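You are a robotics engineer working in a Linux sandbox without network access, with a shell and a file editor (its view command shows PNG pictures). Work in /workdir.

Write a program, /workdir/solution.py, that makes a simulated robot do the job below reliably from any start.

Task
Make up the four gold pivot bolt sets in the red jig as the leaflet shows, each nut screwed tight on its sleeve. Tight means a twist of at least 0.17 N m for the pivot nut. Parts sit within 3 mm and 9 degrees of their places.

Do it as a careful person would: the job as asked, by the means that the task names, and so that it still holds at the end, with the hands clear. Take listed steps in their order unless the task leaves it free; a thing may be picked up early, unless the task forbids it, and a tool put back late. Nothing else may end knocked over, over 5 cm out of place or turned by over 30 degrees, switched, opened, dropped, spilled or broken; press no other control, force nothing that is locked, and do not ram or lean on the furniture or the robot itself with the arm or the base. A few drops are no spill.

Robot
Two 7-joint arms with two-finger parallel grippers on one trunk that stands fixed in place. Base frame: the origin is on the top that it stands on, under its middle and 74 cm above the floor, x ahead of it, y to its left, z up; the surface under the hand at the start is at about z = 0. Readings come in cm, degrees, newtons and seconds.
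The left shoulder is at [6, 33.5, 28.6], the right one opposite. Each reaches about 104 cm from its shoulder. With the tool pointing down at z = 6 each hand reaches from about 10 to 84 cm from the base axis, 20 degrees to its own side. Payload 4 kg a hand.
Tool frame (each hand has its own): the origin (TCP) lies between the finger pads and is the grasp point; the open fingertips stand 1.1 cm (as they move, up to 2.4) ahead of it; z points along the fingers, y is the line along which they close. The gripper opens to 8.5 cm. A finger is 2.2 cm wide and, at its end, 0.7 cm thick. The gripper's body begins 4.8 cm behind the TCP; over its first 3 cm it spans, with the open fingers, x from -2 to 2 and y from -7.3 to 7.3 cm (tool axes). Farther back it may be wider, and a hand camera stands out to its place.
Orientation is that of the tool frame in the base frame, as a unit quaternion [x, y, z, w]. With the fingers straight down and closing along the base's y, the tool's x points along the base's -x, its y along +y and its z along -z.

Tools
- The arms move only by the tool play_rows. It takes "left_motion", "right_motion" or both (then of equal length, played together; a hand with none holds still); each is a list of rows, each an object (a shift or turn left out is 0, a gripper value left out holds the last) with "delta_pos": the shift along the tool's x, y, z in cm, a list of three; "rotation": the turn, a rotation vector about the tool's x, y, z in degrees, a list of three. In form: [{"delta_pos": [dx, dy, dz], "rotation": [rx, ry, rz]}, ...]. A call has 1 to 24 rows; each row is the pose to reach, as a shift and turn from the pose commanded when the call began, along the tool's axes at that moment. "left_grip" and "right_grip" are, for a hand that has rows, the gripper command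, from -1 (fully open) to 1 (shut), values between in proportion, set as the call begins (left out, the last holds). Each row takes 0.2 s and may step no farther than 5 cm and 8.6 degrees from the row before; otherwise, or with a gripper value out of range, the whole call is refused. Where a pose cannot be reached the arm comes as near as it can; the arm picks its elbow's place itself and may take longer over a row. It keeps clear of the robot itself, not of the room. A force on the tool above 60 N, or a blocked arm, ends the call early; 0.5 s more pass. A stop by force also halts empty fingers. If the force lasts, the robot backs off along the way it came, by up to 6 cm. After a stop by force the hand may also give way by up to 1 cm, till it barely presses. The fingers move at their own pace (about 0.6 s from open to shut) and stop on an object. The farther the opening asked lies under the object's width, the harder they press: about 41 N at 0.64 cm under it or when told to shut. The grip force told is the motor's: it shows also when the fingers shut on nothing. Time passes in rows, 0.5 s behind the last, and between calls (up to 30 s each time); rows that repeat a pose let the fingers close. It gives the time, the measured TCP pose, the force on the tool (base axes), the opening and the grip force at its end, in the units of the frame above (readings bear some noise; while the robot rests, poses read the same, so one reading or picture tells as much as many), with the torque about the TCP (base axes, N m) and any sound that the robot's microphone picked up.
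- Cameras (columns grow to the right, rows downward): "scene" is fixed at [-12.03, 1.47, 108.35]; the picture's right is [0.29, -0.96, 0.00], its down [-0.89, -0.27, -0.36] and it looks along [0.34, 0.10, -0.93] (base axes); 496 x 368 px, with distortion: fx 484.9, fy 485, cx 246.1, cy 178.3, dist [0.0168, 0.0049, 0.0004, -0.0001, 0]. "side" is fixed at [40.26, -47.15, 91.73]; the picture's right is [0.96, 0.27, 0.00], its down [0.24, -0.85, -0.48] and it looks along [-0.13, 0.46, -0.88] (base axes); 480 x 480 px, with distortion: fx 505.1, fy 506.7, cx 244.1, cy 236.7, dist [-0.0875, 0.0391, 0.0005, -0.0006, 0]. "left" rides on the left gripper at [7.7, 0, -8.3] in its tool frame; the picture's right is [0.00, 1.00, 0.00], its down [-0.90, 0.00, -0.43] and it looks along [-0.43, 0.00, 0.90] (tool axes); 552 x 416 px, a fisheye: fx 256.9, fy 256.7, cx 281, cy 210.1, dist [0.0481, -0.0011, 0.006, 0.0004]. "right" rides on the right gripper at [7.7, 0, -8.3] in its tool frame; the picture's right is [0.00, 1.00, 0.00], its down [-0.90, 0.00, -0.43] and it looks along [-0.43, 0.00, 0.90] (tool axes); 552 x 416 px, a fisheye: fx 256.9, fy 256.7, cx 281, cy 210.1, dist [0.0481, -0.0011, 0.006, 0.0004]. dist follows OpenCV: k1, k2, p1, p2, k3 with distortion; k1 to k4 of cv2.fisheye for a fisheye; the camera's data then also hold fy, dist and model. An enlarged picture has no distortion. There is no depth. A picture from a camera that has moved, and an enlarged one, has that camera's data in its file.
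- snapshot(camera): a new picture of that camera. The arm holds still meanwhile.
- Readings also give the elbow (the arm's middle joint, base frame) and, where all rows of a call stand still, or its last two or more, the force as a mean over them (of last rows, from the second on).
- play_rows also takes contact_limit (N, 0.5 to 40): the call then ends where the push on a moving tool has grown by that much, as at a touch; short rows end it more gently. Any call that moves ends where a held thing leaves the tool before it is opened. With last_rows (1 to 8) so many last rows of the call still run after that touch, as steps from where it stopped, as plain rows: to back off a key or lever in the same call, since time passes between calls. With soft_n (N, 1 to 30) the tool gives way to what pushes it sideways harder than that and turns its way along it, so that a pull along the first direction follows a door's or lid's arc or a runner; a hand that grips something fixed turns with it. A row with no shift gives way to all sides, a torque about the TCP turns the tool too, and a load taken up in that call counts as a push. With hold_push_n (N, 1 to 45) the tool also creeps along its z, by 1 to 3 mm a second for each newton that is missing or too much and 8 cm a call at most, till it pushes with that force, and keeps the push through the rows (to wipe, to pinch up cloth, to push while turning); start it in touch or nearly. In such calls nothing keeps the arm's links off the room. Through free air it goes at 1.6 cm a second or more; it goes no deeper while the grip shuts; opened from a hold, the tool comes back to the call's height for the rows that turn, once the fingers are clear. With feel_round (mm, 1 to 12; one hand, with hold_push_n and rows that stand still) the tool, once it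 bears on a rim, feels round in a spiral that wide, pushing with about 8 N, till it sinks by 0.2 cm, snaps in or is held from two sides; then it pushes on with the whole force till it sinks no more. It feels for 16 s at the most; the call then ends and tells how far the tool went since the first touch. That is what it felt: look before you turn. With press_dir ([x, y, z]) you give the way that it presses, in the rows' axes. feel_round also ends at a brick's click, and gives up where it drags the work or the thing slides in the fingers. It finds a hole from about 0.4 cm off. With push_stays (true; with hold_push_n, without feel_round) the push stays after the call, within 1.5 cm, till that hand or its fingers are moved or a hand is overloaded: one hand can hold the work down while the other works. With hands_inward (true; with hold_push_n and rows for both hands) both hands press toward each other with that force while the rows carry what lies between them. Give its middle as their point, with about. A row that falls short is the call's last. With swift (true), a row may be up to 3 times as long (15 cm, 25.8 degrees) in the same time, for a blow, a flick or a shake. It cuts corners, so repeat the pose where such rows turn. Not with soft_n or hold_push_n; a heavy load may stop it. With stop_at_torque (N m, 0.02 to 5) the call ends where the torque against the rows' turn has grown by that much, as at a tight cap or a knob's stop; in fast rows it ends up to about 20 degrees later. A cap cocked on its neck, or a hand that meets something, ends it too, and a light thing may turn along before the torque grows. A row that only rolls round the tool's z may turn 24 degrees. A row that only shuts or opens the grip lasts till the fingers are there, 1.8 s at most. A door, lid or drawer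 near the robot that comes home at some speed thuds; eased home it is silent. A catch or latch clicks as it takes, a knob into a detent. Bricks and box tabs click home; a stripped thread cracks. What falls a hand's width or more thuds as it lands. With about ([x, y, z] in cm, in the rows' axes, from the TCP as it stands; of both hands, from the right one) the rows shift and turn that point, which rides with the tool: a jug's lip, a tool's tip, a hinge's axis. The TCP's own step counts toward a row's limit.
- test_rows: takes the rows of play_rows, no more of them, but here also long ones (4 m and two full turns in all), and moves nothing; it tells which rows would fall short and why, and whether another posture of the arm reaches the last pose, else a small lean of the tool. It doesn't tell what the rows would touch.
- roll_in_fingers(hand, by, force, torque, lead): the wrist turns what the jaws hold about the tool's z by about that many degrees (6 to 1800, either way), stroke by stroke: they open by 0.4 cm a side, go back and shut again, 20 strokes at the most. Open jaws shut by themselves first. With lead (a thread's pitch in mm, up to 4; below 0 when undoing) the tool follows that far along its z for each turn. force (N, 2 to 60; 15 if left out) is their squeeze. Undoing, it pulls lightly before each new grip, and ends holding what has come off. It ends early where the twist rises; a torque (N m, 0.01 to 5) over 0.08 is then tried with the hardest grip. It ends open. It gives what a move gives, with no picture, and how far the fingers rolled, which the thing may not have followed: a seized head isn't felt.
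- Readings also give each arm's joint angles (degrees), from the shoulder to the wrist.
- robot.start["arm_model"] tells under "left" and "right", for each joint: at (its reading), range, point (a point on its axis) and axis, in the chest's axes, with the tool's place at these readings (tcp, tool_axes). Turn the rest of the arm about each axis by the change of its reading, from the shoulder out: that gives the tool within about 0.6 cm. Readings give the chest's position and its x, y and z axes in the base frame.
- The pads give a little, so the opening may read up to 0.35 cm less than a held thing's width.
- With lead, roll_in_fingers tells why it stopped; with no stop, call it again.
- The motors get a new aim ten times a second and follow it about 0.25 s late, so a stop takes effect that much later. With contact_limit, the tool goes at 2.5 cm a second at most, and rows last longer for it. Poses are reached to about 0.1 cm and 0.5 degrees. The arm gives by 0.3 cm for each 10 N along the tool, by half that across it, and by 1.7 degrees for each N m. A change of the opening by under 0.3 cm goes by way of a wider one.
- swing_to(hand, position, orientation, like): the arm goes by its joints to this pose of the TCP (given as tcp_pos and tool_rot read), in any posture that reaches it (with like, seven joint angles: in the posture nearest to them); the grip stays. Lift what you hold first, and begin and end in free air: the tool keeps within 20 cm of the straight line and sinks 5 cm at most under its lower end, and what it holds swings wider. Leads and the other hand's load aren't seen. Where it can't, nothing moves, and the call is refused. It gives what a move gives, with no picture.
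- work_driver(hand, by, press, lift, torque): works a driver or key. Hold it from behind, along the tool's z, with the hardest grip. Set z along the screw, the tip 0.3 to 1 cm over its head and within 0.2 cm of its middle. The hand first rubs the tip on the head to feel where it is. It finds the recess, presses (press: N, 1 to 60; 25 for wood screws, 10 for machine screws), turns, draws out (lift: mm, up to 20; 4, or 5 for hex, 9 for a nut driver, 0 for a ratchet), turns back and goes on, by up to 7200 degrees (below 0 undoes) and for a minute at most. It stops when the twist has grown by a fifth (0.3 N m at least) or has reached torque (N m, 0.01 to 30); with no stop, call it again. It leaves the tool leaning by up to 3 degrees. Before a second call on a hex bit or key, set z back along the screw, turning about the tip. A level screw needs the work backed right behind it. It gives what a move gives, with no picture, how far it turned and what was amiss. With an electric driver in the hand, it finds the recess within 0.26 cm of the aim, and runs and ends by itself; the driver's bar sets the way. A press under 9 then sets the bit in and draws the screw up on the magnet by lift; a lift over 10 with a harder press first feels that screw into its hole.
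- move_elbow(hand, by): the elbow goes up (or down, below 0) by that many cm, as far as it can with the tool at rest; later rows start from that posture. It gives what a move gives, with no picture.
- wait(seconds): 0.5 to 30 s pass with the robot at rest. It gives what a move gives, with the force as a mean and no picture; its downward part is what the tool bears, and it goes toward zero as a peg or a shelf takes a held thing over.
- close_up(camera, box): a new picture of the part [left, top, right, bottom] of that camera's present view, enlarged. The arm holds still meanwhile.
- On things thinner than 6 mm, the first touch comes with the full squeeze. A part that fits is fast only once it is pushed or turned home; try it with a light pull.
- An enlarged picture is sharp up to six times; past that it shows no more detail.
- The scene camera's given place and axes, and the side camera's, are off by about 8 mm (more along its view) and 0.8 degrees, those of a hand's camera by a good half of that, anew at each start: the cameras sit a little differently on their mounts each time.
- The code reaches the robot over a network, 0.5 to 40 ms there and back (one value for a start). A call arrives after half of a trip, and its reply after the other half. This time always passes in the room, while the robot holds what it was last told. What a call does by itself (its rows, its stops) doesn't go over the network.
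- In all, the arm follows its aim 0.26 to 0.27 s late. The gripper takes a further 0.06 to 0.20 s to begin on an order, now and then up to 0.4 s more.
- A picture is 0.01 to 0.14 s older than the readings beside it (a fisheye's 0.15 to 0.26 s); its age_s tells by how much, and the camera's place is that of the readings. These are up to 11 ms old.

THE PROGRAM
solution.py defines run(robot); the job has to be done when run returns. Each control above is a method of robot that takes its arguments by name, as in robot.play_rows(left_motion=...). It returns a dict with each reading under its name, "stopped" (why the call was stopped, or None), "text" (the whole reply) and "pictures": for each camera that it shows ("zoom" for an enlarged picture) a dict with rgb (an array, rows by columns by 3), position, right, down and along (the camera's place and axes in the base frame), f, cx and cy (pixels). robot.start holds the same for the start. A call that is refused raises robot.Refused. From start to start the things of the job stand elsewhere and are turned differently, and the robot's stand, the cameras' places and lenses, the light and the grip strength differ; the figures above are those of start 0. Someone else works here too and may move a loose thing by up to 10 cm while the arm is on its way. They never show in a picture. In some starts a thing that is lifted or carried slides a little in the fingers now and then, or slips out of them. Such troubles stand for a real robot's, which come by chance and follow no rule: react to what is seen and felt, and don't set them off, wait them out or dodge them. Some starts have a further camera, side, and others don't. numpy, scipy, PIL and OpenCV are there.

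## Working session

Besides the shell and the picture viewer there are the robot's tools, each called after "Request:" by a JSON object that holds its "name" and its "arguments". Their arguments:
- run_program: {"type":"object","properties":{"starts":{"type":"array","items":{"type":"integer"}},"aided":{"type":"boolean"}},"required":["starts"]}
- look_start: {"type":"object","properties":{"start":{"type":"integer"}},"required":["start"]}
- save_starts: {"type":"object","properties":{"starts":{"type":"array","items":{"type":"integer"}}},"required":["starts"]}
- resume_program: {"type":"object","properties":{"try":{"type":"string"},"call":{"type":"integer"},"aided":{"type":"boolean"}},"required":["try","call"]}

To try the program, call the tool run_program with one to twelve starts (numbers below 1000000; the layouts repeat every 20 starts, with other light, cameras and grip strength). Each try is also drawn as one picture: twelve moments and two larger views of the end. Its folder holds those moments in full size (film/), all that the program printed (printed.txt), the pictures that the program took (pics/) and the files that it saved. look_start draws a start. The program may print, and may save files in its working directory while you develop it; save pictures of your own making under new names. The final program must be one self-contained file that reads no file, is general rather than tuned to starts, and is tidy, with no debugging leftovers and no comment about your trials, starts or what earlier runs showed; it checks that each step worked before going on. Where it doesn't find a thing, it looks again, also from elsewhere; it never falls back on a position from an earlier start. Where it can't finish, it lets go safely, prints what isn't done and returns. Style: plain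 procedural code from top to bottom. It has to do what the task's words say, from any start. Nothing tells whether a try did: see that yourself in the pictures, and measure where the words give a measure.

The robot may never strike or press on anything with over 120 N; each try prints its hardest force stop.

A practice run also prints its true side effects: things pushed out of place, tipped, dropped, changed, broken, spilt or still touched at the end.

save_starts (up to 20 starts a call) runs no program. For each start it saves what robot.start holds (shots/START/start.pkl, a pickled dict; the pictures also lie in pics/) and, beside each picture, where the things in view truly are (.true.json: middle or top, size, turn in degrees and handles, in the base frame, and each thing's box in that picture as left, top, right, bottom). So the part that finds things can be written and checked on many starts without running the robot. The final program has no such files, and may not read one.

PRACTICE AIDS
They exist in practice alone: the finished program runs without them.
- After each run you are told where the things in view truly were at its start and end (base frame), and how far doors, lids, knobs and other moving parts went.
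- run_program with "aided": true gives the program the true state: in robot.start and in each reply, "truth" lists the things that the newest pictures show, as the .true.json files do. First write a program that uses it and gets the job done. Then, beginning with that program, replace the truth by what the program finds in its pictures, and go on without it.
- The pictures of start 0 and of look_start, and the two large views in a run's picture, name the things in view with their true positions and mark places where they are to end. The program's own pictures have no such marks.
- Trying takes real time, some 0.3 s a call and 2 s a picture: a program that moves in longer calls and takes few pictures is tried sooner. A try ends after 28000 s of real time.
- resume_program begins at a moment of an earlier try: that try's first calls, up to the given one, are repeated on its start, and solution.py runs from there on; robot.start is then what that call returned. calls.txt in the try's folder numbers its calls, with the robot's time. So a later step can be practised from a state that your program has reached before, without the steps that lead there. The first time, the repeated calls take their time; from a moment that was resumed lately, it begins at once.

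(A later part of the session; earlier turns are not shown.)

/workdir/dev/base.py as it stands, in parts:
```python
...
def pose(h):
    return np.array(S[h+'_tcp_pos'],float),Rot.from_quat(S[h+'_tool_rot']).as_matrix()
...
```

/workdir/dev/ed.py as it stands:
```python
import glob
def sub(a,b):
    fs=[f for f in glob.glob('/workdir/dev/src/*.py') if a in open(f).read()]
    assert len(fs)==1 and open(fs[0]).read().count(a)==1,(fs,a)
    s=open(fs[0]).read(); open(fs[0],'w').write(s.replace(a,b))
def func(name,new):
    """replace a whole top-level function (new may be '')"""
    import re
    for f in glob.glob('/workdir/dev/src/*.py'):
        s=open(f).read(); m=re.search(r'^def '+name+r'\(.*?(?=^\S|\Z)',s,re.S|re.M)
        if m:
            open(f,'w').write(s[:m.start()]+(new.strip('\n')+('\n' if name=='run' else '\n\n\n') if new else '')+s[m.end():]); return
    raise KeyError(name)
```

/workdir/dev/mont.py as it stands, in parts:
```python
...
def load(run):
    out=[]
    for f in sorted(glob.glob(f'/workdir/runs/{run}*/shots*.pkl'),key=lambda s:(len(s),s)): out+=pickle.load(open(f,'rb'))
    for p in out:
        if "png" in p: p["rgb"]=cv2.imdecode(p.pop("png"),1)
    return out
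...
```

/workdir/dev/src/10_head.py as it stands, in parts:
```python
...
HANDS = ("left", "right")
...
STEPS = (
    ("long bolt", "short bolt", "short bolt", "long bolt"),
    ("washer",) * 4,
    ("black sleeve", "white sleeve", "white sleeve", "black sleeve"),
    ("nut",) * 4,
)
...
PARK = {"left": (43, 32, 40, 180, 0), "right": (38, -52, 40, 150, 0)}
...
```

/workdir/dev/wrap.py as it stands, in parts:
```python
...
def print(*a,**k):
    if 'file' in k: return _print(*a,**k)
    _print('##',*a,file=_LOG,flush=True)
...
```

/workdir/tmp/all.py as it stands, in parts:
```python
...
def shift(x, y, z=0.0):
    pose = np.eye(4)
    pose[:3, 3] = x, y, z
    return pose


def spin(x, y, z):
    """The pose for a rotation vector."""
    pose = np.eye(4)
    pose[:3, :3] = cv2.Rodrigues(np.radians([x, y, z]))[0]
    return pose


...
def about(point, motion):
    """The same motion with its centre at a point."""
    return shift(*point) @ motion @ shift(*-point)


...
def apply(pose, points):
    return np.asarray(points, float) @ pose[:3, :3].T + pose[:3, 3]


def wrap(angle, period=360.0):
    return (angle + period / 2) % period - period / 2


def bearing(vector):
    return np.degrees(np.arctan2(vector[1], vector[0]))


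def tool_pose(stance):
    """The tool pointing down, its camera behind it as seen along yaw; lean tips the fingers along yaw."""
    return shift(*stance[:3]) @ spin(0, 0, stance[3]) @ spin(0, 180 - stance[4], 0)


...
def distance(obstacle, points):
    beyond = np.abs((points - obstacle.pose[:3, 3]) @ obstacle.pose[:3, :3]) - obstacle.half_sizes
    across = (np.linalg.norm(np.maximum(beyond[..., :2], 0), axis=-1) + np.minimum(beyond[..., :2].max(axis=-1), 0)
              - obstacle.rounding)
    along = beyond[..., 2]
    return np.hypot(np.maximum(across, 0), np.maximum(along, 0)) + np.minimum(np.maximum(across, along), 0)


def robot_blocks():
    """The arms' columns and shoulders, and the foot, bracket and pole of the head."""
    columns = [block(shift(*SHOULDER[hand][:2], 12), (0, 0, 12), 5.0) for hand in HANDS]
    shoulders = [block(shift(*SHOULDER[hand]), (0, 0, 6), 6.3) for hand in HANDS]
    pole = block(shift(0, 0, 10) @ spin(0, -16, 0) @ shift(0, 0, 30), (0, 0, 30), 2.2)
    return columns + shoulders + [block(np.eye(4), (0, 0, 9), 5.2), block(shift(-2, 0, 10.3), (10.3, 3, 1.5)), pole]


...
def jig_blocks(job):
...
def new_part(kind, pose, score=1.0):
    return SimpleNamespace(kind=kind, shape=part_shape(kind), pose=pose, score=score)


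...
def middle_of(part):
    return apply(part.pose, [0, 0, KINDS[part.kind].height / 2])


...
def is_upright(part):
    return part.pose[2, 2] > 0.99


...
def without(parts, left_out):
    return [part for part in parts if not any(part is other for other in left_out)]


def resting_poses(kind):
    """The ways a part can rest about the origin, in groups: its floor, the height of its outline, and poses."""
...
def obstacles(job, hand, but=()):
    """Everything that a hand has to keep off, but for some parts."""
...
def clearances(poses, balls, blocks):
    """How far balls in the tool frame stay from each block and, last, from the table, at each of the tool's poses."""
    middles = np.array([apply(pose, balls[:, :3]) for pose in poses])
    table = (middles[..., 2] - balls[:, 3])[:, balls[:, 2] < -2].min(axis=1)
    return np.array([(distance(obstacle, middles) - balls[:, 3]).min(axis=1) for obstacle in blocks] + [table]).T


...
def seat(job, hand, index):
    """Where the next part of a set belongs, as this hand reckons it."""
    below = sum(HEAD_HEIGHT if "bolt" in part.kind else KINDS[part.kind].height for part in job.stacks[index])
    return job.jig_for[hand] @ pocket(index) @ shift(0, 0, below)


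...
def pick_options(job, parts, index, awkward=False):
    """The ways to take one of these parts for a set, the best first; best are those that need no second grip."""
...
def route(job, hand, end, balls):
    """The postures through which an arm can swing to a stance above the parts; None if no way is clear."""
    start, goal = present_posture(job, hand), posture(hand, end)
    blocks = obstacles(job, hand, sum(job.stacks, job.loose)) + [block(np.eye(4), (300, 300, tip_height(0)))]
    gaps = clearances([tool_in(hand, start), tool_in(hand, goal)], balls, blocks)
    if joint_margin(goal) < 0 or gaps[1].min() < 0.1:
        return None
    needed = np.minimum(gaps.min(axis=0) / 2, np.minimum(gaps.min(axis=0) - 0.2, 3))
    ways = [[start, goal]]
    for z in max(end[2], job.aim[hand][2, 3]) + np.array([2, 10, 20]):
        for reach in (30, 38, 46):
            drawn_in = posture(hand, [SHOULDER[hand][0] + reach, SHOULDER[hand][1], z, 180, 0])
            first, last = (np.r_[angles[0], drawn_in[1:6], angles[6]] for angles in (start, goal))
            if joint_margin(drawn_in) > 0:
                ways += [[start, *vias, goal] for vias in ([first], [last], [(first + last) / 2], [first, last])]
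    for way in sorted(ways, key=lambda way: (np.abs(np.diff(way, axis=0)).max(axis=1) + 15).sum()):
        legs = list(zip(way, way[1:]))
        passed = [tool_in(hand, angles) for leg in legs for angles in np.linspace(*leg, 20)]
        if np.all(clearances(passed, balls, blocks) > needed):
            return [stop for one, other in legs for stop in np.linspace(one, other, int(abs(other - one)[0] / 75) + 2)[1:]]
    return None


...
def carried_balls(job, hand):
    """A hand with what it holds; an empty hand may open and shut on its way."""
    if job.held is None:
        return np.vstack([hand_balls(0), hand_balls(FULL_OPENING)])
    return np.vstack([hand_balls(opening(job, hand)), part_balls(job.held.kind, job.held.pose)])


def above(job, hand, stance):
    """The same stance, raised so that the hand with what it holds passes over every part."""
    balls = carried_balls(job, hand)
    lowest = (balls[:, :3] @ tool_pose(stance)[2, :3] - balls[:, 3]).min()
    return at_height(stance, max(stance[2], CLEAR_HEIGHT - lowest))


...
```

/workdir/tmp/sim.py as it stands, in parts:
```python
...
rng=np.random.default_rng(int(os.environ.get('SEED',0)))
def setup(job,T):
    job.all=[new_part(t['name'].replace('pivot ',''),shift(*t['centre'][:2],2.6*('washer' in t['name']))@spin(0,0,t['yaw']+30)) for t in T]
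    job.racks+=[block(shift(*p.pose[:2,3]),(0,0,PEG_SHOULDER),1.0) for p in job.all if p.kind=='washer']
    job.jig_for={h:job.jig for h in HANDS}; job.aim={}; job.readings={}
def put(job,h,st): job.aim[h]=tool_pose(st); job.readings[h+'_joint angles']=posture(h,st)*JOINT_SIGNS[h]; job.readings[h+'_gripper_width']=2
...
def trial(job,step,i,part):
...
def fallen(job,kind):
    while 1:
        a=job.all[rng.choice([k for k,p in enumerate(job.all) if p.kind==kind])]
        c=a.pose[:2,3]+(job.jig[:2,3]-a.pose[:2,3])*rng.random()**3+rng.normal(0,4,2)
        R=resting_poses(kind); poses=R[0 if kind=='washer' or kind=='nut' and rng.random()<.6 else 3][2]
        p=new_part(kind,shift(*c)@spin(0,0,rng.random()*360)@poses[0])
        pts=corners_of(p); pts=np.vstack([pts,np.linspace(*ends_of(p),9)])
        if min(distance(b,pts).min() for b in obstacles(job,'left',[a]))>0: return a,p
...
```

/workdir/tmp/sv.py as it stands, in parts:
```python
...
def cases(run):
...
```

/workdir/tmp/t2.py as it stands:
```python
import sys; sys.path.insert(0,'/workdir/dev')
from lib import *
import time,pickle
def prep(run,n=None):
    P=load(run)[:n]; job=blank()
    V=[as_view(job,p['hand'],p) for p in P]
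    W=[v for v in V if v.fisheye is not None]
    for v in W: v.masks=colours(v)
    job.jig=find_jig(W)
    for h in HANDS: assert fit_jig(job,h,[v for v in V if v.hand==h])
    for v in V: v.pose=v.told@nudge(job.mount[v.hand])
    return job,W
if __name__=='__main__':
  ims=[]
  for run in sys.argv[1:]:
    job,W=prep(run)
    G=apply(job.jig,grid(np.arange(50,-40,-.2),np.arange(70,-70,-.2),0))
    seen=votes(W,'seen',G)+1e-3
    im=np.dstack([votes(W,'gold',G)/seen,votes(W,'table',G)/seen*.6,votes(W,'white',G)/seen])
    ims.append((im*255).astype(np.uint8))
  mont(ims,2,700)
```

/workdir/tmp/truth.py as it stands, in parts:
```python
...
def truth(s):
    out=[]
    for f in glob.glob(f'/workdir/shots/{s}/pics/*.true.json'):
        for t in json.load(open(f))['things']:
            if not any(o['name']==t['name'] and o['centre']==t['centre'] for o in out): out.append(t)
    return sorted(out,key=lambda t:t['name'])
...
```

```bash
cd /workdir && dev/lg 014_start59 932 949 250; echo ....; dev/lg 014_start59 1020 1041 250; echo; dev/lg 014_start54 1258 1280 250
```

```text
===== washer 3
696 let_go/set_grip L  n1 grip=-0.05 [29.08,9.26,14.74] yl 90.2 0.1 F [0.1,-1.0,-0.6] Tz -0.04 w 4.45 q [44,17,-2,121,1,42,43]
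697 travel/swing L swing_to [33.08,-8.54,14.81] yl 130.0 32.1 F [0.2,0.5,-0.4] Tz -0.01 w 4.45 q [55,59,0,49,-3,104,-5]
698 travel/set_grip L  n1 grip=-1.0 [33.06,-8.54,14.79] yl 130.4 32.0 F [-0.2,-0.1,-0.2] Tz -0.01 w 8.48 q [55,59,0,49,-3,104,-5]
699 go_above/can_reach test {'every row is in reach': ''}
  option left washer [ 33.1  -8.5   2.9 130.3  32. ] 35.2
700 pick/locate pic 139
  fit washer [ 0.07 -0.01 -0.   -0.    0.   -6.31 -0.  ] share 0.82 score 0.99
    truth err [ 0.05 -0.03  0.01] yaw  
701 travel/swing L swing_to [33.34,-9.01,14.76] yl 123.9 32.1 F [-0.5,-0.5,0.3] Tz -0.01 w 8.48 q [56,60,0,46,0,106,-1]
702 travel/set_grip L  n1 grip=-1.0 [33.36,-9.0,14.78] yl 123.9 32.0 F [-0.1,0.5,-0.3] Tz -0.01 w 8.48 q [56,60,0,46,0,106,-1]
703 go_above/can_reach test {'every row is in reach': ''}
  option left washer [ 33.3  -9.    2.9 124.   32. ] 35.3
704 close_on/set_grip L  n1 grip=-0.06 [33.36,-9.0,14.78] yl 123.9 32.0 F [0.1,0.2,-0.9] Tz -0.01 w 4.49 q [56,60,0,46,0,106,-1]
705 pick/close_on L  n7 [33.22,-8.94,5.23] yl 123.9 32.1 F [0.2,-0.2,-0.2] Tz 0.0 w 4.49 q [56,66,0,51,0,95,-1]
706 pick/close_on L  n11 contact=6 [33.39,-9.01,2.84] yl 123.9 32.1 F [0.0,-0.6,-0.4] Tz 0.02 w 4.49 q [56,68,0,51,0,93,-1]
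707 close_on/set_grip L  n1 grip=1.0 [33.4,-9.03,2.88] yl 123.9 32.0 F [0.3,-0.9,1.1] Tz -0.01 w 0.0 q [56,68,0,51,0,93,-1]
## Set 4: the fingers did not close on the washer.
....
  fit washer [ 0.1   0.11  0.   -0.   -0.    0.    0.  ] share 0.41 score 0.59
    truth err [ 0.1   0.1  -0.55] yaw  
  fit washer [ 0.09 -0.15 -0.   -0.    0.    0.    0.  ] share 0.59 score 0.80
    truth err [ 0.09 -0.01  0.25] yaw  
  examined [('washer',array([32.5,-7.8, 0.7]),0.7),('washer',array([32.3,-7.6, 0.2]),0.61),('washer',array([32.3,-7.5, 1. ]),0.58)] -> ('washer',array([32.4,-7.6, 0.7]),array([ 0.21,-0.27, 0.94]),0.96,0.83)
SURVEY missing [] ['white sleeve [34.7  1.5  2. ] 1.05','white sleeve [41.9  8.7  2. ] 0.99','black sleeve [49.7 43.4  3.2] 0.98','nut [16.   5.7  0.7] 0.97','nut [40.2 -7.2  0.6] 0.96','nut [ 61.7 -20.    0.7] 0.89','black sleeve [34.2 25.2  3.2] 0.
767 travel/swing L swing_to [33.45,-7.99,14.76] yl 128.5 15.1 F [0.2,0.5,-0.2] Tz 0.0 w 8.47 q [55,44,-1,72,-1,78,-4]
768 travel/set_grip L  n1 grip=-1.0 [33.44,-8.02,14.81] yl 128.3 15.1 F [0.0,-0.3,0.0] Tz 0.02 w 8.47 q [55,44,-1,72,-1,78,-4]
769 go_above/can_reach test {'every row is in reach': ''}
  option left washer [ 33.4  -8.    2.9 128.5  15. ] 36.5
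770 pick/locate pic 157
  fit washer [-0.01 -0.01 -0.   -0.    0.    8.31 -0.  ] share 0.92 score 0.99
    truth err [0.07 0.04 0.01] yaw  
771 travel/swing L swing_to [33.16,-8.05,14.78] yl 142.0 32.2 F [-0.2,-0.1,0.1] Tz -0.02 w 8.47 q [52,57,0,52,-8,102,-13]
772 travel/set_grip L  n1 grip=-1.0 [33.05,-8.13,14.81] yl 141.7 32.1 F [0.2,-0.5,0.3] Tz -0.01 w 8.47 q [52,57,0,52,-8,102,-13]
773 go_above/can_reach test {'every row is in reach': ''}
  option left washer [ 33.1  -8.1   2.9 141.8  32. ] 35.2
774 close_on/set_grip L  n1 grip=-0.06 [33.05,-8.13,14.81] yl 141.7 32.1 F [0.3,0.3,-0.2] Tz 0.0 w 4.47 q [52,57,0,52,-8,102,-13]
775 pick/close_on L  n7 [33.09,-8.02,4.99] yl 141.7 32.1 F [-0.2,-0.3,-0.6] Tz -0.02 w 4.47 q [52,64,0,56,-7,91,-12]
776 pick/close_on L  n10 contact=6 [33.1,-8.21,2.89] yl 141.7 32.1 F [-0.7,0.5,0.2] Tz -0.02 w 4.47 q [52,66,0,56,-7,90,-12]
777 close_on/set_grip L  n1 grip=1.0 [33.14,-8.24,3.04] yl 141.8 32.1 F [0.4,-0.4,3.1] Tz 0.01 w 0.01 q [52,66,0,56,-7,90,-12]
## Set 4: the fingers did not close on the washer.

    truth err [ 15.44 -75.56  -1.15] yaw  
  fit black sleeve [ 0.13 -0.54  1.37 -6.22 -4.56  8.53 -0.  ] share 0.16 score 0.26
    truth err [ 15.78 -75.87   0.22] yaw  
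  examined [('black sleeve',array([ 42.4,-29.7,  2. ]),0.17)] -> None
SURVEY missing ['black sleeve'] ['nut [ 26.9 -18.9   0.6] 1.09','white sleeve [ 55.4 -40.4   2. ] 1.00','nut [23.2 -1.2  0.6] 0.96','black sleeve [26.8 45.6  3.2] 0.95','nut [ 35.3 -36.9   0.6] 0.93','nut [ 43.8 -12.    0.6] 0.93','white sleeve [ 25.
913 travel/swing L swing_to [41.97,-32.29,14.8] yl 90.0 -12.1 F [-0.5,-0.8,0.0] Tz 0.04 w 8.49 q [58,63,0,31,-6,76,33]
914 travel/set_grip L  n1 grip=-1.0 [41.96,-32.27,14.79] yl 90.0 -12.1 F [-0.2,1.1,-0.3] Tz 0.01 w 8.49 q [58,63,0,31,-6,76,33]
915 go_above/can_reach test {'every row is in reach': ''}
  option left washer [ 42.  -32.3   4.2  90.  -12. ] 19.6
916 pick/locate pic 197
  fit washer [ 0.01 -0.02 -0.    0.   -0.    0.    0.  ] share 0.87 score 1.00
    truth err [-0.12  0.05 -0.05] yaw  
917 travel/swing L swing_to [41.97,-32.28,14.8] yl 90.0 -12.1 F [0.6,-0.2,-0.5] Tz 0.01 w 8.49 q [58,63,0,31,-6,76,33]
918 travel/set_grip L  n1 grip=-1.0 [41.97,-32.27,14.8] yl 90.0 -12.1 F [-0.4,-0.4,-0.3] Tz 0.01 w 8.49 q [58,63,0,31,-6,76,33]
919 go_above/can_reach test {'every row is in reach': ''}
  option left washer [ 42.  -32.3   4.2  90.  -12. ] 19.5
920 close_on/set_grip L  n1 grip=-0.06 [41.97,-32.27,14.79] yl 90.0 -12.1 F [0.2,-0.8,-0.1] Tz 0.03 w 4.52 q [58,63,0,31,-6,76,33]
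921 pick/close_on L  n7 [41.92,-32.3,5.68] yl 90.0 -12.1 F [-0.8,0.3,0.4] Tz 0.01 w 4.52 q [58,67,-1,39,-6,64,34]
922 pick/close_on L  n7 contact=6 [42.02,-32.32,4.19] yl 89.9 -11.9 F [-0.3,-0.1,0.0] Tz 0.01 w 4.52 q [58,68,-1,40,-6,62,34]
923 pick/close_on L  n14 contact=3 [42.0,-32.33,3.85] yl 89.9 -11.9 F [-0.1,1.0,0.8] Tz -0.01 w 4.55 q [58,69,-1,40,-6,62,34] stopped in row 13 (left hand): the force on the tool changed by as much as was asked
924 pick/close_on L  n1 [42.08,-32.28,3.94] yl 89.9 -12.0 F [0.5,0.3,0.7] Tz 0.0 w 4.53 q [58,68,-1,40,-6,62,34]
925 close_on/set_grip L  n1 grip=1.0 [42.07,-32.39,4.36] yl 89.9 -12.1 F [0.7,1.0,4.8] Tz 0.02 w 0.0 q [58,68,-1,40,-6,62,34]
## Set 4: the fingers did not close on the washer.
```

```bash
cd /workdir && grep -h -E "^## Set [0-9]:" runs/01[123]_*/log.txt | sed -E 's/Set [0-9]//' | sort | uniq -c | sort -rn; dev/lg 014_start54 232 241 220; dev/lg 014_start54 690 696 220;  grep -n SURVEY runs/014_start54/log.txt | cut -c1-700 | head -4; dev/lg 014_start54 2008 2016 420
```

```text
     36 ## : there is no free spot for the black sleeve.
      7 ## : the left hand was stopped on its way up.
      5 ## : the right hand was stopped on its way.
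      5 ## : the left hand was stopped on its way.
      5 ## : the fingers did not close on the nut.
      4 ## : the right hand was stopped on its way up.
      4 ## : the nut does not take the torque.
      4 ## : the fingers did not close on the white sleeve.
      4 ## : no loose washer is in sight.
      1 ## : the washer is not where it was seen.
      1 ## : the short bolt has left the fingers.
      1 ## : the long bolt has left the fingers.
  option left long bolt [ 47.9  43.5   7.4 204.6   0. ] 0.6
203 close_on/set_grip L  n1 grip=0.27 [47.92,43.51,14.72] yl -155.5 -0.1 F [0.0,0.1,-0.4] Tz 0.03 w 3.11 q [-14,27,1,103,-1,50,-10]
204 pick/close_on L  n2 [47.96,43.48,12.81] yl -155.5 0.0 F [0.7,0.8,0.4] Tz 0.01 w 3.08 q [-14,29,1,104,-1,46,-10]
205 pick/close_on L  n12 contact=6 [47.92,43.55,7.31] yl -155.5 0.0 F [-0.2,-0.2,-0.1] Tz 0.0 w 3.08 q [-14,35,1,108,-1,38,-9]
206 close_on/set_grip L  n1 grip=1.0 [47.96,43.53,7.33] yl -155.0 -0.1 F [0.9,-1.7,0.1] Tz -0.02 w 1.55 q [-13,35,1,108,-1,38,-10]
207 fetch/pick L  n3 [48.01,43.5,9.41] yl -155.0 -0.1 F [-0.1,-0.7,-1.1] Tz 0.0 w 1.55 q [-13,32,1,106,-1,41,-10]
208 travel/rise L  n7 [47.88,43.57,19.85] yl -155.0 -0.1 F [0.1,0.7,-2.2] Tz -0.02 w 1.55 q [-13,23,2,99,-1,58,-10]
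209 travel/swing L swing_to [48.7,12.55,19.84] yl 148.4 0.2 F [0.2,-0.6,-0.1] Tz 0.0 w 0.0 q [25,28,-1,90,1,62,6] heard: thud stopped (left hand): the held thing left the tool
## Set 1: the left hand was stopped on its way.
===== long bolt 0
515 bring_in/lower R  n2 [34.01,4.31,17.44] yl -105.8 0.1 F [0.4,0.0,-1.0] Tz 0.03 w 1.55 q [52,29,-1,94,1,57,20]
516 bring_in/lower R  n7 [33.95,4.37,9.85] yl -106.4 0.2 F [-0.4,-0.1,-0.2] Tz 0.0 w 0.0 q [52,35,-1,99,1,46,20]
517 bring_in/lower R  n14 contact=4 [33.97,4.37,9.69] yl -106.4 0.2 F [-0.3,0.0,1.2] Tz -0.03 w 0.0 q [52,36,-1,99,1,45,20] stopped in row 3 (right hand): the force on the tool changed by as much as was asked
  short by 3.8
518 travel/rise R  n5 [33.96,4.36,10.28] yl -106.4 -0.2 F [-0.3,0.3,3.9] Tz -0.01 w 0.0 q [52,35,-2,100,1,46,19] stopped in row 2 (right hand): the held thing left the tool
## Set 3: the right hand was stopped on its way up.
===== short bolt 2
125:SURVEY missing [] ['washer [ 42.4 -29.9   2.8] 0.94', 'washer [ 43.1 -19.2   2.8] 0.94', 'washer [ 42.  -35.3   2.8] 0.94', 'washer [ 42.8 -24.5   2.8] 0.93', 'nut [ 26.9 -18.9   0.6] 0.77', 'white sleeve [ 55.4 -40.4   2. ] 0.75', 'white sleeve [ 25.7 -13.4   2. ] 0.73', 'short bolt [61.  29.8  3.2] 0.71', 'nut [23.2 -1.2  0.6] 0.70', 'black sleeve [26.8 45.6  3.2] 0.69', 'long bolt [43.6  1.8  4.5] 0.69', 'short bolt [17.2  3.   3.2] 0.68', 'nut [ 43.8 -12.    0.6] 0.68', 'nut [ 35.3 -36.9   0.6] 0.66', 'black sleeve [18.   8.7  3.2] 0.61', 'long bolt [47.9 43.3  4.5] 0.60']
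219:SURVEY missing [] ['washer [ 43.1 -19.2   2.8] 1.28', 'washer [ 42.8 -24.5   2.8] 1.24', 'washer [ 42.  -35.3   2.8] 1.13', 'washer [ 42.4 -29.9   2.8] 1.10', 'nut [ 35.3 -36.9   0.6] 1.07', 'short bolt [61.  29.8  3.2] 1.02', 'short bolt [17.2  3.   3.2] 1.01', 'white sleeve [ 55.4 -40.4   2. ] 0.96', 'nut [ 26.9 -18.9   0.6] 0.95', 'black sleeve [26.8 45.6  3.2] 0.95', 'long bolt [47.9 43.3  4.5] 0.90', 'nut [ 43.8 -12.    0.6] 0.90', 'black sleeve [18.   8.7  3.2] 0.85', 'nut [23.2 -1.2  0.6] 0.85', 'white sleeve [ 25.7 -13.4   2. ] 0.81', 'long bolt [46.4 -2.3  1. ] LYING 0.77']
323:SURVEY missing [] ['washer [ 42.  -35.3   2.8] 1.32', 'washer [ 43.1 -19.2   2.8] 1.32', 'washer [ 42.4 -29.9   2.8] 1.31', 'washer [ 42.8 -24.5   2.8] 1.30', 'long bolt [46.4 -2.3  1. ] LYING 0.79', 'short bolt [61.  29.8  3.2] 1.07', 'nut [ 26.9 -18.9   0.6] 1.04', 'black sleeve [26.8 45.6  3.2] 1.03', 'nut [ 35.3 -36.9   0.6] 1.01', 'white sleeve [ 55.4 -40.4   2. ] 0.96', 'short bolt [17.2  3.   3.2] 0.95', 'nut [23.2 -1.2  0.6] 0.93', 'white sleeve [ 25.7 -13.4   2. ] 0.89', 'nut [ 43.8 -12.    0.6] 0.87', 'black sleeve [18.   8.7  3.2] 0.81', 'long bolt [56.1 36.7  0.9] LYING 0.73']
628:SURVEY missing ['black sleeve'] ['washer [ 43.1 -19.2   2.8] 1.33', 'washer [ 42.4 -29.9   2.8] 1.32', 'washer [ 42.  -35.3   2.8] 1.31', 'washer [ 42.8 -24.5   2.8] 1.30', 'long bolt [46.3 -2.3  1. ] LYING 0.79', 'nut [ 26.9 -18.9   0.6] 1.11', 'white sleeve [ 55.4 -40.4   2. ] 1.00', 'nut [23.2 -1.2  0.6] 0.99', 'nut [ 35.3 -36.9   0.6] 0.94', 'black sleeve [26.8 45.6  3.2] 0.93', 'white sleeve [ 25.7 -13.4   2. ] 0.92', 'nut [ 43.8 -12.    0.6] 0.91', 'short bolt [13.3  7.   1. ] LYING 0.68']
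1446 travel/set_grip L  n1 grip=-1.0 [37.06,-34.04,18.01] yl 149.9 -20.1 F [0.2,-0.5,-0.2] Tz 0.02 w 8.47 q [70,55,-1,45,15,65,-45]
1447 examine/look_closely pic 323
  fit black sleeve [ 0.25 -0.14 -0.    0.   -0.    3.08 -0.  ] share 0.21 score 0.23
    truth err [  8.3  -28.07  -3.25] yaw  
  fit black sleeve [ 0.18 -0.57 -1.23  3.43 -2.36  2.48  0.  ] share 0.38 score 0.54
    truth err [  8.23 -28.51  -4.48] yaw  
  examined [('black sleeve',array([ 42. ,-36.9,  2. ]),0.15)] -> None
SURVEY missing ['black sleeve'] ['nut [ 26.9 -18.9   0.6] 1.12','nut [ 35.3 -36.9   0.6] 0.93','nut [ 43.8 -12.    0.6] 0.93','nut [23.  -1.   0.7] 0.89','white sleeve [28.5 -1.7  1.4] LYING 0.84']
## Set 3: no hand can get at the part.
```

```bash
cd /workdir && cat tmp/sv.py; cat tmp/falls.py; ls runs/014_start54 | grep -v fit_ | head -40
```

```text
from t2 import *
import os
np.set_printoptions(legacy='1.25')
def cases(run):
    f=f'/workdir/tmp/cache_{run}.pkl'
    if not os.path.exists(f):
        P=[]
        for g in sorted(glob.glob(f'/workdir/runs/{run}/shots*.pkl'),key=lambda s:(len(s),s)): P+=pickle.load(open(g,'rb'))
        for p in P:
            if 'get_bearings' in p['tag']: p['rgb']=cv2.imdecode(p['png'],1)
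        job=blank(); B=[p for p in P if 'get_bearings' in p['tag']]; V=[as_view(job,p['hand'],p) for p in B]
        W=[v for v in V if v.fisheye is not None]
        for v in W: v.masks=colours(v)
        job.jig=find_jig(W)
        for h in HANDS: assert fit_jig(job,h,[v for v in V if v.hand==h])
        G=[];last=False
        for p in P:
            p.pop('rgb',None)
            s='survey/look' in p['tag']
            if s and (not last or p['call']-G[-1][-1]['call']>25): G.append([])
            if s: G[-1].append(p)
            last=s
        pickle.dump((job.__dict__,[p for p in B if p.get('model')=='fisheye'],G),open(f,'wb'))
    d,B,G=pickle.load(open(f,'rb')); job=SimpleNamespace(**d)
    def views(g):
        W=[as_view(job,p['hand'],dict(p,rgb=cv2.imdecode(p['png'],1))) for p in g]
        for v in W: v.masks=colours(v)
        return W
    find_room(job,views(B))
    for g in G:
        T=[]
        for p in g:
            for t in p['truth'] or []:
                if not any(o['name']==t['name'] and np.linalg.norm(np.subtract(o['centre'],t['centre']))<.5 for o in T): T.append(t)
        if not T: T=truth(int(run.split('start')[1])%20)
        job.stacks=[[] for _ in range(4)]; L=[]; job.misses=[]; job.loose=[]; job.failed_grasps=[]
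        for t in T:
            t['kind']=t['name'].replace('pivot ','')
            k=[k for k in range(4) if np.linalg.norm((job.jig@pocket(k))[:2,3]-t['centre'][:2])<.6]
            if k: job.stacks[k[0]].append(new_part(t['kind'],shift(*t['centre'])@shift(0,0,-KINDS[t['kind']].height/2)))
            else: L.append(t)
        yield job,views(g),L
        if not g[0]['truth']: break
def crop(v,c,r=30):
    u=project(v,c).round().astype(int); pad=lambda a:np.pad(a,((r,r),(r,r),(0,0)))[u[1]:u[1]+2*r,u[0]:u[0]+2*r]
    m=np.dstack([v.patches['gold'],v.patches['dark'],v.patches['white']])*255
    return np.vstack([pad(v.rgb),pad(m)]).astype(np.uint8)
if __name__=='__main__':
    S.log=lambda *a:0; ims=[];tags=[]; N=int(os.environ.get('N',3))
    for run in sys.argv[1:]:
        for n,(job,W,L) in zip(range(N),cases(run)):
            t0=time.time(); parts=find_parts(job,W); out=[]; low=1;md=0
            for p in parts:
                m=middle_of(p); t=min(L,key=lambda t:np.linalg.norm(m-t['centre'])) if L else dict(centre=np.zeros(3),kind=''); d=np.linalg.norm(m-t['centre'])
                if t['kind']==p.kind and d<1: t['hit']=1; low=min(low,p.score); md=max(md,d)
                else: out.append(('FALSE',p.kind+('' if is_upright(p) else ' lying'),m.round(1),round(p.score,2)))
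            out+=[('MISS',t['kind'],np.array(t['centre']),'') for t in L if 'hit' not in t]
            print(run,n,len(L),f'low {low:.2f} err {md:.1f} {time.time()-t0:.0f}s',*[' '.join(map(str,o)) for o in out],sep=' | ')
            for o in out:
                key=run[-3:]+o[0][0]+o[1][:5]+str(o[2][:2].round())
                if key in tags: continue
                vs=sorted([v for v in W if in_sight(v,o[2])],key=lambda v:np.linalg.norm(v.pose[:3,3]-o[2]))[:4]
                if vs: ims.append(np.hstack([crop(v,o[2]) for v in (vs*4)[:4]])); tags.append(key)
    if ims: mont(ims[:16],4,480,tags=tags)
import sys,glob,pickle,numpy as np,os
for d in sorted(glob.glob(f'/workdir/runs/{sys.argv[1]}_*')):
    seen=None; print('==',os.path.basename(d)); known=[]
    for g in sorted(glob.glob(d+'/shots*.pkl'),key=lambda s:(len(s),s)):
        for p in pickle.load(open(g,'rb')):
            if 'look_from' not in p['tag']: continue
            for t in p['truth'] or []:
                z=t['centre'][2]; n=t['name']
                normal={'long':(4.5,5.3),'short':(3.3,3.2,4.1,4.0),'black':(3.2,5.3),'white':(1.9,2.0,4.0),'washer':(2.8,2.7,1.9,2.0),'nut':(9.1,6.6)}[[w for w in n.split() if w!='pivot'][0]]
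                key=(n,round(t['centre'][0]),round(t['centre'][1]))
                if any(k[0]==n and np.linalg.norm(np.subtract(k[1],t['centre']))<.5 for k in known): continue
                known.append((n,t['centre']))
                if p['call']>150 and not (z in normal[-2:] and z not in(4.5,3.2)): print('  ',p['call'],{k:v for k,v in t.items() if k in('name','centre','size','foot_top_z','yaw','tilt')})
log.txt
pics
printed.txt
shots0.pkl
shots1.pkl
shots10.pkl
shots11.pkl
shots12.pkl
shots13.pkl
shots14.pkl
shots2.pkl
shots3.pkl
shots4.pkl
shots5.pkl
shots6.pkl
shots7.pkl
shots8.pkl
shots9.pkl
solution.py
```

```bash
cd /workdir; export OMP_NUM_THREADS=1 OPENBLAS_NUM_THREADS=1 OPENCV_FOR_THREADS_NUM=1; cat > tmp/tr.py <<'E'
import sys,glob,pickle,numpy as np
# usage: tr.py RUN word : where things with that word in their name truly were, by call
known=[]
for g in sorted(glob.glob(f'/workdir/runs/{sys.argv[1]}/shots*.pkl'),key=lambda s:(len(s),s)):
    for p in pickle.load(open(g,'rb')):
        for t in p['truth'] or []:
            if sys.argv[2] in t['name'] and not any(k[0]==t['name'] and np.linalg.norm(np.subtract(k[1],t['centre']))<.5 for k in known):
                known.append((t['name'],t['centre'])); print(p['call'],p['tag'],t['name'],t['centre'],t.get('size'))
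E
python3 tmp/tr.py 014_start54 sleeve; grep -n "examined" runs/014_start54/log.txt | sed -n 4,14p | cut -c1-330; echo; python3 tmp/tr.py 014_start57 "white"; grep -n -E "^##|=====" runs/014_start57/log.txt | cut -c1-150 | tail -24
```

```text
7 get_bearings/look_from black sleeve [26.7, 45.6, 3.2] [2.6, 2.6, 6.4]
7 get_bearings/look_from white sleeve [25.7, -13.4, 1.9] [2.6, 2.6, 3.9]
7 get_bearings/look_from white sleeve [55.5, -40.4, 1.9] [2.6, 2.6, 3.9]
7 get_bearings/look_from black sleeve [17.9, 8.7, 3.2] [2.6, 2.6, 6.4]
389 find_in_set/look_into_set black sleeve [-18.7, 30.8, -70.8] [2.6, 2.6, 6.4]
1328 bring_in/check_hold black sleeve [33.9, -9.0, 15.6] [2.6, 2.6, 6.4]
1334 try_adding/look_into_set black sleeve [34.0, -9.0, 5.3] [2.6, 2.6, 6.4]
1355 bring_in/check_hold white sleeve [34.0, -2.3, 14.3] [2.6, 2.6, 3.9]
1362 try_adding/look_into_set white sleeve [34.1, -2.4, 4.0] [2.6, 2.6, 3.9]
1382 find_in_set/look_into_set white sleeve [28.6, -1.7, 1.3] [2.6, 2.6, 3.9]
552:  examined [('long bolt', array([46.4, -2.3,  1. ]), 1.21)] -> ('long bolt', array([46.3, -2.3,  1. ]), array([ 0.85,  0.52, -0.05]), 0.79, 0.85)
567:  examined [('short bolt', array([13.5,  6.9,  1. ]), 0.52), ('short bolt', array([16. ,  7.2,  1. ]), 0.32)] -> ('short bolt', array([13.3,  7. ,  1. ]), array([ 1.  ,  0.  , -0.07]), 0.68, 0.77)
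590:  examined [('black sleeve', array([ 43.2, -17.4,   1.3]), 0.26), ('black sleeve', array([ 41.2, -19.2,   2. ]), 0.2), ('black sleeve', array([ 44.4, -19.5,   2. ]), 0.16), ('black sleeve', array([ 40.8, -18.9,   2.8]), 0.16)] -> None
601:  examined [('black sleeve', array([32.8, 11.7,  1.3]), 0.19)] -> None
612:  examined [('black sleeve', array([33.5,  2.7,  3.2]), 0.16)] -> None
627:  examined [('black sleeve', array([32.8,  4.8,  1.3]), 0.16), ('black sleeve', array([32.8,  5.1,  2. ]), 0.15)] -> None
902:  examined [('washer', array([ 42. , -32.7,   2.8]), 0.52), ('washer', array([ 42. , -32.7,   1.6]), 0.43), ('washer', array([ 42.2, -32.7,   1. ]), 0.35)] -> ('washer', array([ 42.1, -32.7,   2.4]), array([-0.06, -0.48,  0.87]), 0.85, 0.72)
913:  examined [('black sleeve', array([ 43.2, -17.4,   1.3]), 0.18)] -> None
924:  examined [('black sleeve', array([ 42.9, -21.9,   2. ]), 0.15)] -> None
1014:  examined [('washer', array([ 42.1, -32.7,   2.4]), 1.15)] -> ('washer', array([ 42.1, -32.7,   2.4]), array([-0.06, -0.48,  0.87]), 0.87, 0.82)
1025:  examined [('washer', array([ 48.8, -13.4,   0.2]), 0.74)] -> ('washer', array([ 48.9, -13.4,   0.2]), array([-0., -0.,  1.]), 0.81, 0.87)

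7 get_bearings/look_from white sleeve [20.4, -15.0, 1.9] [2.6, 2.6, 3.9]
7 get_bearings/look_from white sleeve [17.1, -31.9, 1.9] [2.6, 2.6, 3.9]
805 bring_in/check_hold white sleeve [29.0, -7.3, 14.4] [2.6, 2.6, 3.9]
812 try_adding/look_into_set white sleeve [29.0, -7.3, 4.0] [2.6, 2.6, 3.9]
833 find_in_set/look_into_set white sleeve [29.0, -7.2, 7.9] [2.6, 2.6, 3.9]
1398:## Set 3: no loose white sleeve is in sight.
1399:===== white sleeve 2
1605:## Set 3: no loose white sleeve is in sight.
1606:===== white sleeve 2
1693:## Set 3: no loose white sleeve is in sight.
1694:===== white sleeve 2
1812:## Set 3: no loose white sleeve is in sight.
1813:===== white sleeve 2
1984:## Set 3: no loose white sleeve is in sight.
1985:===== white sleeve 2
2053:## Set 3: no loose white sleeve is in sight.
2054:===== white sleeve 2
2180:## Set 3: no loose white sleeve is in sight.
2181:===== black sleeve 3
2199:## Set 4: the fingers met something on their way down to the black sleeve.
2200:===== black sleeve 3
2341:===== nut 0
2361:## Set 1: the left hand was stopped on its way.
2362:===== nut 0
2567:===== nut 1
2588:## Set 2: the left hand was stopped on its way.
2589:===== nut 1
2686:## Set 2: the fingers did not close on the nut.
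2687:===== nut 1
```

```bash
cd /workdir && cat tmp/sim.py; grep -n -E "^##|=====" runs/014_start62/log.txt | cut -c1-150 | tail -22; grep -n "SURVEY" runs/014_start62/log.txt | tail -1 | cut -c1-500; grep -n "no way" runs/014_start62/log.txt | tail -30 | cut -c1-100 | head -12
```

```text
# planner-only test: random fallen parts -> can they be picked, stood up and fitted?
from sv import *
S.log=lambda *a:0
rng=np.random.default_rng(int(os.environ.get('SEED',0)))
def setup(job,T):
    job.all=[new_part(t['name'].replace('pivot ',''),shift(*t['centre'][:2],2.6*('washer' in t['name']))@spin(0,0,t['yaw']+30)) for t in T]
    job.racks+=[block(shift(*p.pose[:2,3]),(0,0,PEG_SHOULDER),1.0) for p in job.all if p.kind=='washer']
    job.jig_for={h:job.jig for h in HANDS}; job.aim={}; job.readings={}
def put(job,h,st): job.aim[h]=tool_pose(st); job.readings[h+'_joint angles']=posture(h,st)*JOINT_SIGNS[h]; job.readings[h+'_gripper_width']=2
def go(job,h,st):
    if job.working not in(None,h): put(job,job.working,PARK[job.working])
    if route(job,h,st,carried_balls(job,h)) is None: return False
    job.working=h; put(job,h,st); return True
def trial(job,step,i,part):
    hist=[]
    for n in range(5):
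        job.held=None
        for o in pick_options(job,[part],i)[:25]:
            if go(job,o.hand,above(job,o.hand,o.stance+[0,0,6,0,0])): break
        else: return hist+['NOPICK']
        h=o.hand; hist.append(f'{h[0]}{o.stance[4]:.0f}/{off_centre(part,o.stance):.1f}')
        job.loose=without(job.loose,[part]); job.held=new_part(part.kind,in_fingers(tool_pose(o.stance),part)); put(job,h,above(job,h,o.stance))
        if any(go(job,h,above(job,h,st)) for c,st in fittings(job,h,job.held,job.held.pose,i)[:6]): return hist
        for anyhow,spot in product((False,True),free_spots(job,h)):
            st=next((st for c,st in placings(job,h,job.held,spot,anyhow)[:2] if go(job,h,above(job,h,st))),None)
            if st is not None: break
        else: return hist+['NOSPOT']
        part=new_part(part.kind,tool_pose(st)@job.held.pose); job.loose.append(part)
    return hist+['LOOP']
def fallen(job,kind):
    while 1:
        a=job.all[rng.choice([k for k,p in enumerate(job.all) if p.kind==kind])]
        c=a.pose[:2,3]+(job.jig[:2,3]-a.pose[:2,3])*rng.random()**3+rng.normal(0,4,2)
        R=resting_poses(kind); poses=R[0 if kind=='washer' or kind=='nut' and rng.random()<.6 else 3][2]
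        p=new_part(kind,shift(*c)@spin(0,0,rng.random()*360)@poses[0])
        pts=corners_of(p); pts=np.vstack([pts,np.linspace(*ends_of(p),9)])
        if min(distance(b,pts).min() for b in obstacles(job,'left',[a]))>0: return a,p
if __name__=='__main__':
  for run in sys.argv[1:]:
    job,W,L=next(cases(run)); setup(job,truth(int(run.split('start')[1])%20)); ok=0; N=int(os.environ.get('N',12))
    for n in range(N):
        step,i=rng.integers(4),rng.integers(4); kind=STEPS[step][i]
        job.stacks=[[],[],[],[]]; job.loose=list(job.all); job.working=None; job.held=None
        for s in range(step+1):
            for k in range(4 if s<step else i):
                job.stacks[k].append(new_part(STEPS[s][k],seat(job,'left',k)))
        job.loose=[p for p in job.all if any(p.kind in st for st in STEPS[step:])]
        for h in HANDS: put(job,h,PARK[h])
        a,p=fallen(job,kind); job.loose=without(job.loose,[a])+[p]; t=time.time()
        r=trial(job,step,i,p); bad=r[-1] in('NOPICK','NOSPOT','LOOP'); ok+=not bad
        if bad or len(r)>2: print(run[-2:],kind,middle_of(p).round(1),p.pose[:3,2].round(2),r,round(time.time()-t),flush=True)
    print(run,ok,N,flush=True)
1491:## Set 4: no hand can get at the part.
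1492:===== black sleeve 3
1567:## Set 4: no hand can get at the part.
1568:===== black sleeve 3
1643:## Set 4: no hand can get at the part.
1644:===== black sleeve 3
1719:## Set 4: no hand can get at the part.
1720:===== black sleeve 3
1797:## Set 4: no hand can get at the part.
1798:===== black sleeve 3
1873:## Set 4: no hand can get at the part.
1874:===== black sleeve 3
1949:## Set 4: no hand can get at the part.
1950:===== black sleeve 3
2025:## Set 4: no hand can get at the part.
2026:===== black sleeve 3
2101:## Set 4: no hand can get at the part.
2102:===== nut 0
2123:## Set 1: INJECTED nut [ 29. -14.  15.] f=1.00.
2124:===== nut 0
2225:===== nut 1
2333:===== nut 2
2092:SURVEY missing [] ['nut [ 37.7 -10.9   0.6] 1.02', 'black sleeve [18.8 35.8  1.3] LYING 0.89', 'nut [ 43.6 -23.4   0.6] 0.97', 'nut [ 16.1 -30.6   0.6] 0.80', 'nut [ 54.2 -45.3   0.6] 0.80']
1791:  no way right [ 19.1  33.7  14.8 262.  -32. ] 36
1792:  no way right [ 20.   33.6  14.8 262.  -32. ] 36
1793:  no way right [ 18.9  36.4  14.8 262.    0. ] 3
1794:  no way right [ 18.8  35.8  14.8 262.    0. ] 8
1795:  no way right [ 19.6  37.1  14.8 262.  -15. ] 40
1796:  no way right [ 19.5  36.5  14.8 262.  -15. ] 42
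1867:  no way right [ 20.1  34.1  14.8 262.  -32. ] 37
1868:  no way right [ 19.5  36.3  14.8 262.    0. ] 2
1869:  no way right [ 19.4  35.7  14.8 262.    0. ] 8
1870:  no way right [ 19.4  35.9  14.8 262.  -15. ] 44
1871:  no way right [ 20.5  36.9  14.8 262.  -15. ] 40
1872:  no way right [ 20.4  36.4  14.8 262.  -32. ] 39
```

```bash
cd /workdir/tmp && export OMP_NUM_THREADS=1 OPENBLAS_NUM_THREADS=1 OPENCV_FOR_THREADS_NUM=1; cat > r62.py <<'E'
from sim import *
run='014_start62'
job,W,L=next(cases(run)); setup(job,truth(62%20))
job.stacks=[[],[],[],[]]; job.working='right'; job.held=None
for h in HANDS: put(job,h,PARK[h])
p=new_part('black sleeve',shift(18.8,35.8)@spin(0,0,82)@resting_poses('black sleeve')[3][2][0]); job.loose=[p]
for o in pick_options(job,[p],3)[:25]:
    st=above(job,o.hand,o.stance+[0,0,6,0,0]); balls=carried_balls(job,o.hand)
    blocks=obstacles(job,o.hand,[p])
    g=clearances([tool_pose(st)],balls,blocks)[0]
    print(o.hand,o.stance.round(1),round(o.cost,1),route(job,o.hand,st,balls) is not None,g.argmin(),g.min().round(2),blocks[g.argmin()].pose[:3,3].round())
print([b.pose[:3,3].round() for b in job.walls+job.leaflet])
E
python3 r62.py; dev=/workdir/dev; $dev/lg 014_start62 2090 2101 200; ls cache_*
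```

```text
right [ 18.8  35.8   3.  262.    0. ] 58.4 False 33 0.22 [ 6. 33. 29.]
[array([118.,  -4.,   0.]), array([ 29., 107.,   0.]), array([56., -4., 13.]), array([57., -4.,  0.]), array([62., -4.,  0.])]
    truth err [ 0.11 -0.02  0.03] yaw  
  examined [('black sleeve',array([18.8,35.8, 1.3]),0.99)] -> ('black sleeve',array([18.8,35.8, 1.3]),array([ 0.14, 0.99,-0.02]),0.89,0.71)
SURVEY missing [] ['nut [ 37.7 -10.9   0.6] 1.02','black sleeve [18.8 35.8  1.3] LYING 0.89','nut [ 43.6 -23.4   0.6] 0.97','nut [ 16.1 -30.6   0.6] 0.80','nut [ 54.2 -45.3   0.6] 0.80']
1564 travel/swing L swing_to [43.02,31.93,39.94] yl -180.0 0.1 F [0.6,0.8,-0.4] Tz 0.01 w 8.5 q [-1,8,-3,81,0,91,-2]
1565 travel/set_grip L  n1 grip=-1.0 [42.98,32.01,39.97] yl -180.0 0.1 F [-0.4,0.1,-0.2] Tz 0.01 w 8.5 q [-1,8,-3,81,0,91,-2]
  no way right [ 18.8  35.8  14.8 261.9   0. ] 8
  no way right [ 19.4  35.7  14.8 261.9   0. ] 8
  no way right [ 19.1  33.7  14.8 261.9 -32. ] 36
  no way right [ 20.   33.6  14.8 261.9 -32. ] 36
  no way right [ 19.5  37.   14.8 261.9 -15. ] 40
  no way right [ 19.5  36.5  14.8 261.9 -15. ] 42
## Set 4: no hand can get at the part.
cache_009_start20.pkl
cache_009_start22.pkl
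cache_009_start25.pkl
cache_009_start36.pkl
cache_010_start21.pkl
cache_010_start23.pkl
cache_010_start24.pkl
cache_010_start26.pkl
cache_010_start27.pkl
cache_010_start28.pkl
cache_012_start32.pkl
cache_012_start42.pkl
cache_012_start47.pkl
cache_014_start62.pkl
```

```bash
cd /workdir && cp -r dev/src dev/src_v4 && cd dev && python3 - <<'E'
from ed import *
sub("""    ways = [[start, goal]]
""","""    ways = [[start, goal]] + [[start, np.r_[0.8 * angles[0], angles[1:]], goal] for angles in (start, goal)]
""")
sub("""            return [stop for one, other in legs for stop in np.linspace(one, other, int(abs(other - one)[0] / 75) + 2)[1:]]
""","""            return [stop for one, other in legs
                    for stop in np.linspace(one, other, int(abs(other[0] - one[0]) / 75) + 2)[1:]]
""")
E
cd ../tmp; export OMP_NUM_THREADS=1 OPENBLAS_NUM_THREADS=1 OPENCV_FOR_THREADS_NUM=1; python3 r62.py
cat > sim2.py <<'E'
# planner test: lying parts that have rolled against something fixed
from sim import *
def rolled(job,kind):
    while 1:
        a,p=fallen(job,kind)
        if is_upright(p) and kind!='nut' and kind!='washer': continue
        fixed=job.walls+job.leaflet+job.racks+robot_blocks()+jig_blocks(job)
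        def pts(p):
            c=np.vstack([np.linspace(s[:len(s)//2][::2],s[::-1][:len(s)//2][::-1][::2],5).reshape(-1,3) for s in p.shape.solids]+p.shape.solids); return apply(p.pose,c)
        def gap(p): return min(distance(b,pts(p)).min() for b in fixed)
        b=min(fixed,key=lambda b:distance(b,middle_of(p)*[1,1,0]+[0,0,.4]))
        m=middle_of(p)*[1,1,0]+[0,0,.4]; g=np.array([distance(b,m+e*.01)-distance(b,m-e*.01) for e in np.eye(3)])*[1,1,0]; g/=np.linalg.norm(g)+1e-9
        if gap(p)>8: continue
        if not is_upright(p):
            p.pose=shift(*g*3)@about(middle_of(p),spin(0,0,wrap(bearing(g)+90-bearing(p.pose[:,2]),180)+rng.normal(0,5 if 'sleeve' in kind else 30)))@p.pose
        for _ in range(12): p.pose=shift(*-g*(gap(p)-.03))@p.pose
        if gap(p)<.1 and min(distance(o,pts(p)).min() for o in obstacles(job,'left',[a]))>0: return a,p,b
if __name__=='__main__':
  for run in sys.argv[1:]:
    job,W,L=next(cases(run)); setup(job,truth(int(run.split('start')[1])%20)); ok=0; N=int(os.environ.get('N',12))
    for n in range(N):
        step,i=rng.choice([0,2,3,0,2,3,1]),rng.integers(4); kind=STEPS[step][i]
        job.stacks=[[],[],[],[]]; job.loose=list(job.all); job.working=None; job.held=None
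        for s in range(step+1):
            for k in range(4 if s<step else i):
                job.stacks[k].append(new_part(STEPS[s][k],seat(job,'left',k)))
        job.loose=[p for p in job.all if any(p.kind in st for st in STEPS[step:])]
        for h in HANDS: put(job,h,PARK[h])
        a,p,b=rolled(job,kind); job.loose=without(job.loose,[a])+[p]; t=time.time()
        r=trial(job,step,i,p); bad=r[-1] in('NOPICK','NOSPOT','LOOP'); ok+=not bad
        if bad or len(r)>3: print(run[-2:],kind,'in jig frame',apply(np.linalg.inv(job.jig),middle_of(p)).round(1),p.pose[:3,2].round(2),'against',b.half_sizes.round(1),round(b.rounding,1),r,round(time.time()-t),flush=True)
    print(run,ok,N,flush=True)
E
(N=20 timeout 550 python3 sim2.py 010_start21 010_start23 010_start24 > s2a.txt 2>&1 &  N=20 SEED=1 timeout 550 python3 sim2.py 010_start26 010_start27 012_start32 > s2b.txt 2>&1; wait); cat s2a.txt s2b.txt
```

```text
right [ 18.8  35.8   3.  262.    0. ] 58.4 False 33 0.22 [ 6. 33. 29.]
[array([118.,  -4.,   0.]), array([ 29., 107.,   0.]), array([56., -4., 13.]), array([57., -4.,  0.]), array([62., -4.,  0.])]
21 white sleeve in jig frame [ -5.4 -12.5   1.2] [ 0.04 -1.    0.  ] against [ 3.6 13.2  0.8] 0.0 ['NOPICK'] 0
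21 white sleeve in jig frame [ -0.4 -16.5   1.3] [-1.   -0.01  0.  ] against [ 1.2 15.3  1.1] 0.0 ['NOPICK'] 1
21 nut in jig frame [4.1 2.2 1.2] [-0.17  0.99  0.  ] against [ 3.6 13.2  0.8] 0.0 ['NOPICK'] 1
010_start21 17 20
23 nut in jig frame [ 25.3 -24.9   1.2] [ 0.53 -0.85  0.  ] against [ 9.8 21.2  0.6] 0.0 ['NOPICK'] 1
23 nut in jig frame [ 10.9 -30.7   1.2] [-0.23 -0.97  0.  ] against [0.  0.  1.5] 3.2 ['NOPICK'] 1
23 nut in jig frame [-21.6 -34.6   1.2] [-0.38  0.92  0.  ] against [ 0.  0. 12.] 5.0 ['NOPICK'] 0
23 nut in jig frame [-22.6 -30.5   1.2] [ 0.06 -1.    0.  ] against [ 0.  0. 12.] 5.0 ['NOPICK'] 0
010_start23 16 20
24 long bolt in jig frame [-21.3  40.3   1. ] [ 0.09  0.99 -0.05] against [ 0.  0. 12.] 5.0 ['NOPICK'] 1
24 white sleeve in jig frame [-23.1 -33.    1.3] [0.63 0.77 0.  ] against [ 0.  0. 12.] 5.0 ['NOPICK'] 0
24 short bolt in jig frame [-27.8   4.2   1. ] [-0.27 -0.96 -0.07] against [0. 0. 9.] 5.2 ['NOPICK'] 1
010_start24 17 20
26 nut in jig frame [  8.5 -37.8   1.2] [-0.97  0.24  0.  ] against [0.  0.  1.5] 3.2 ['NOPICK'] 0
010_start26 19 20
27 nut in jig frame [  4.  -12.7   1.2] [-0.03  1.    0.  ] against [ 3.6 13.2  0.8] 0.0 ['NOPICK'] 1
27 nut in jig frame [ 17.1 -10.6   1.2] [ 0.04 -1.    0.  ] against [ 1.2 21.2 15.5] 0.0 ['NOPICK'] 1
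010_start27 18 20
32 long bolt in jig frame [ 1.3 15.6  1. ] [-1.    0.01 -0.05] against [ 1.2 15.3  1.1] 0.0 ['r32/0.6', 'NOSPOT'] 3
32 nut in jig frame [-30.1  -0.8   1.2] [ 0.16 -0.99  0.  ] against [0. 0. 9.] 5.2 ['NOPICK'] 0
012_start32 18 20
```

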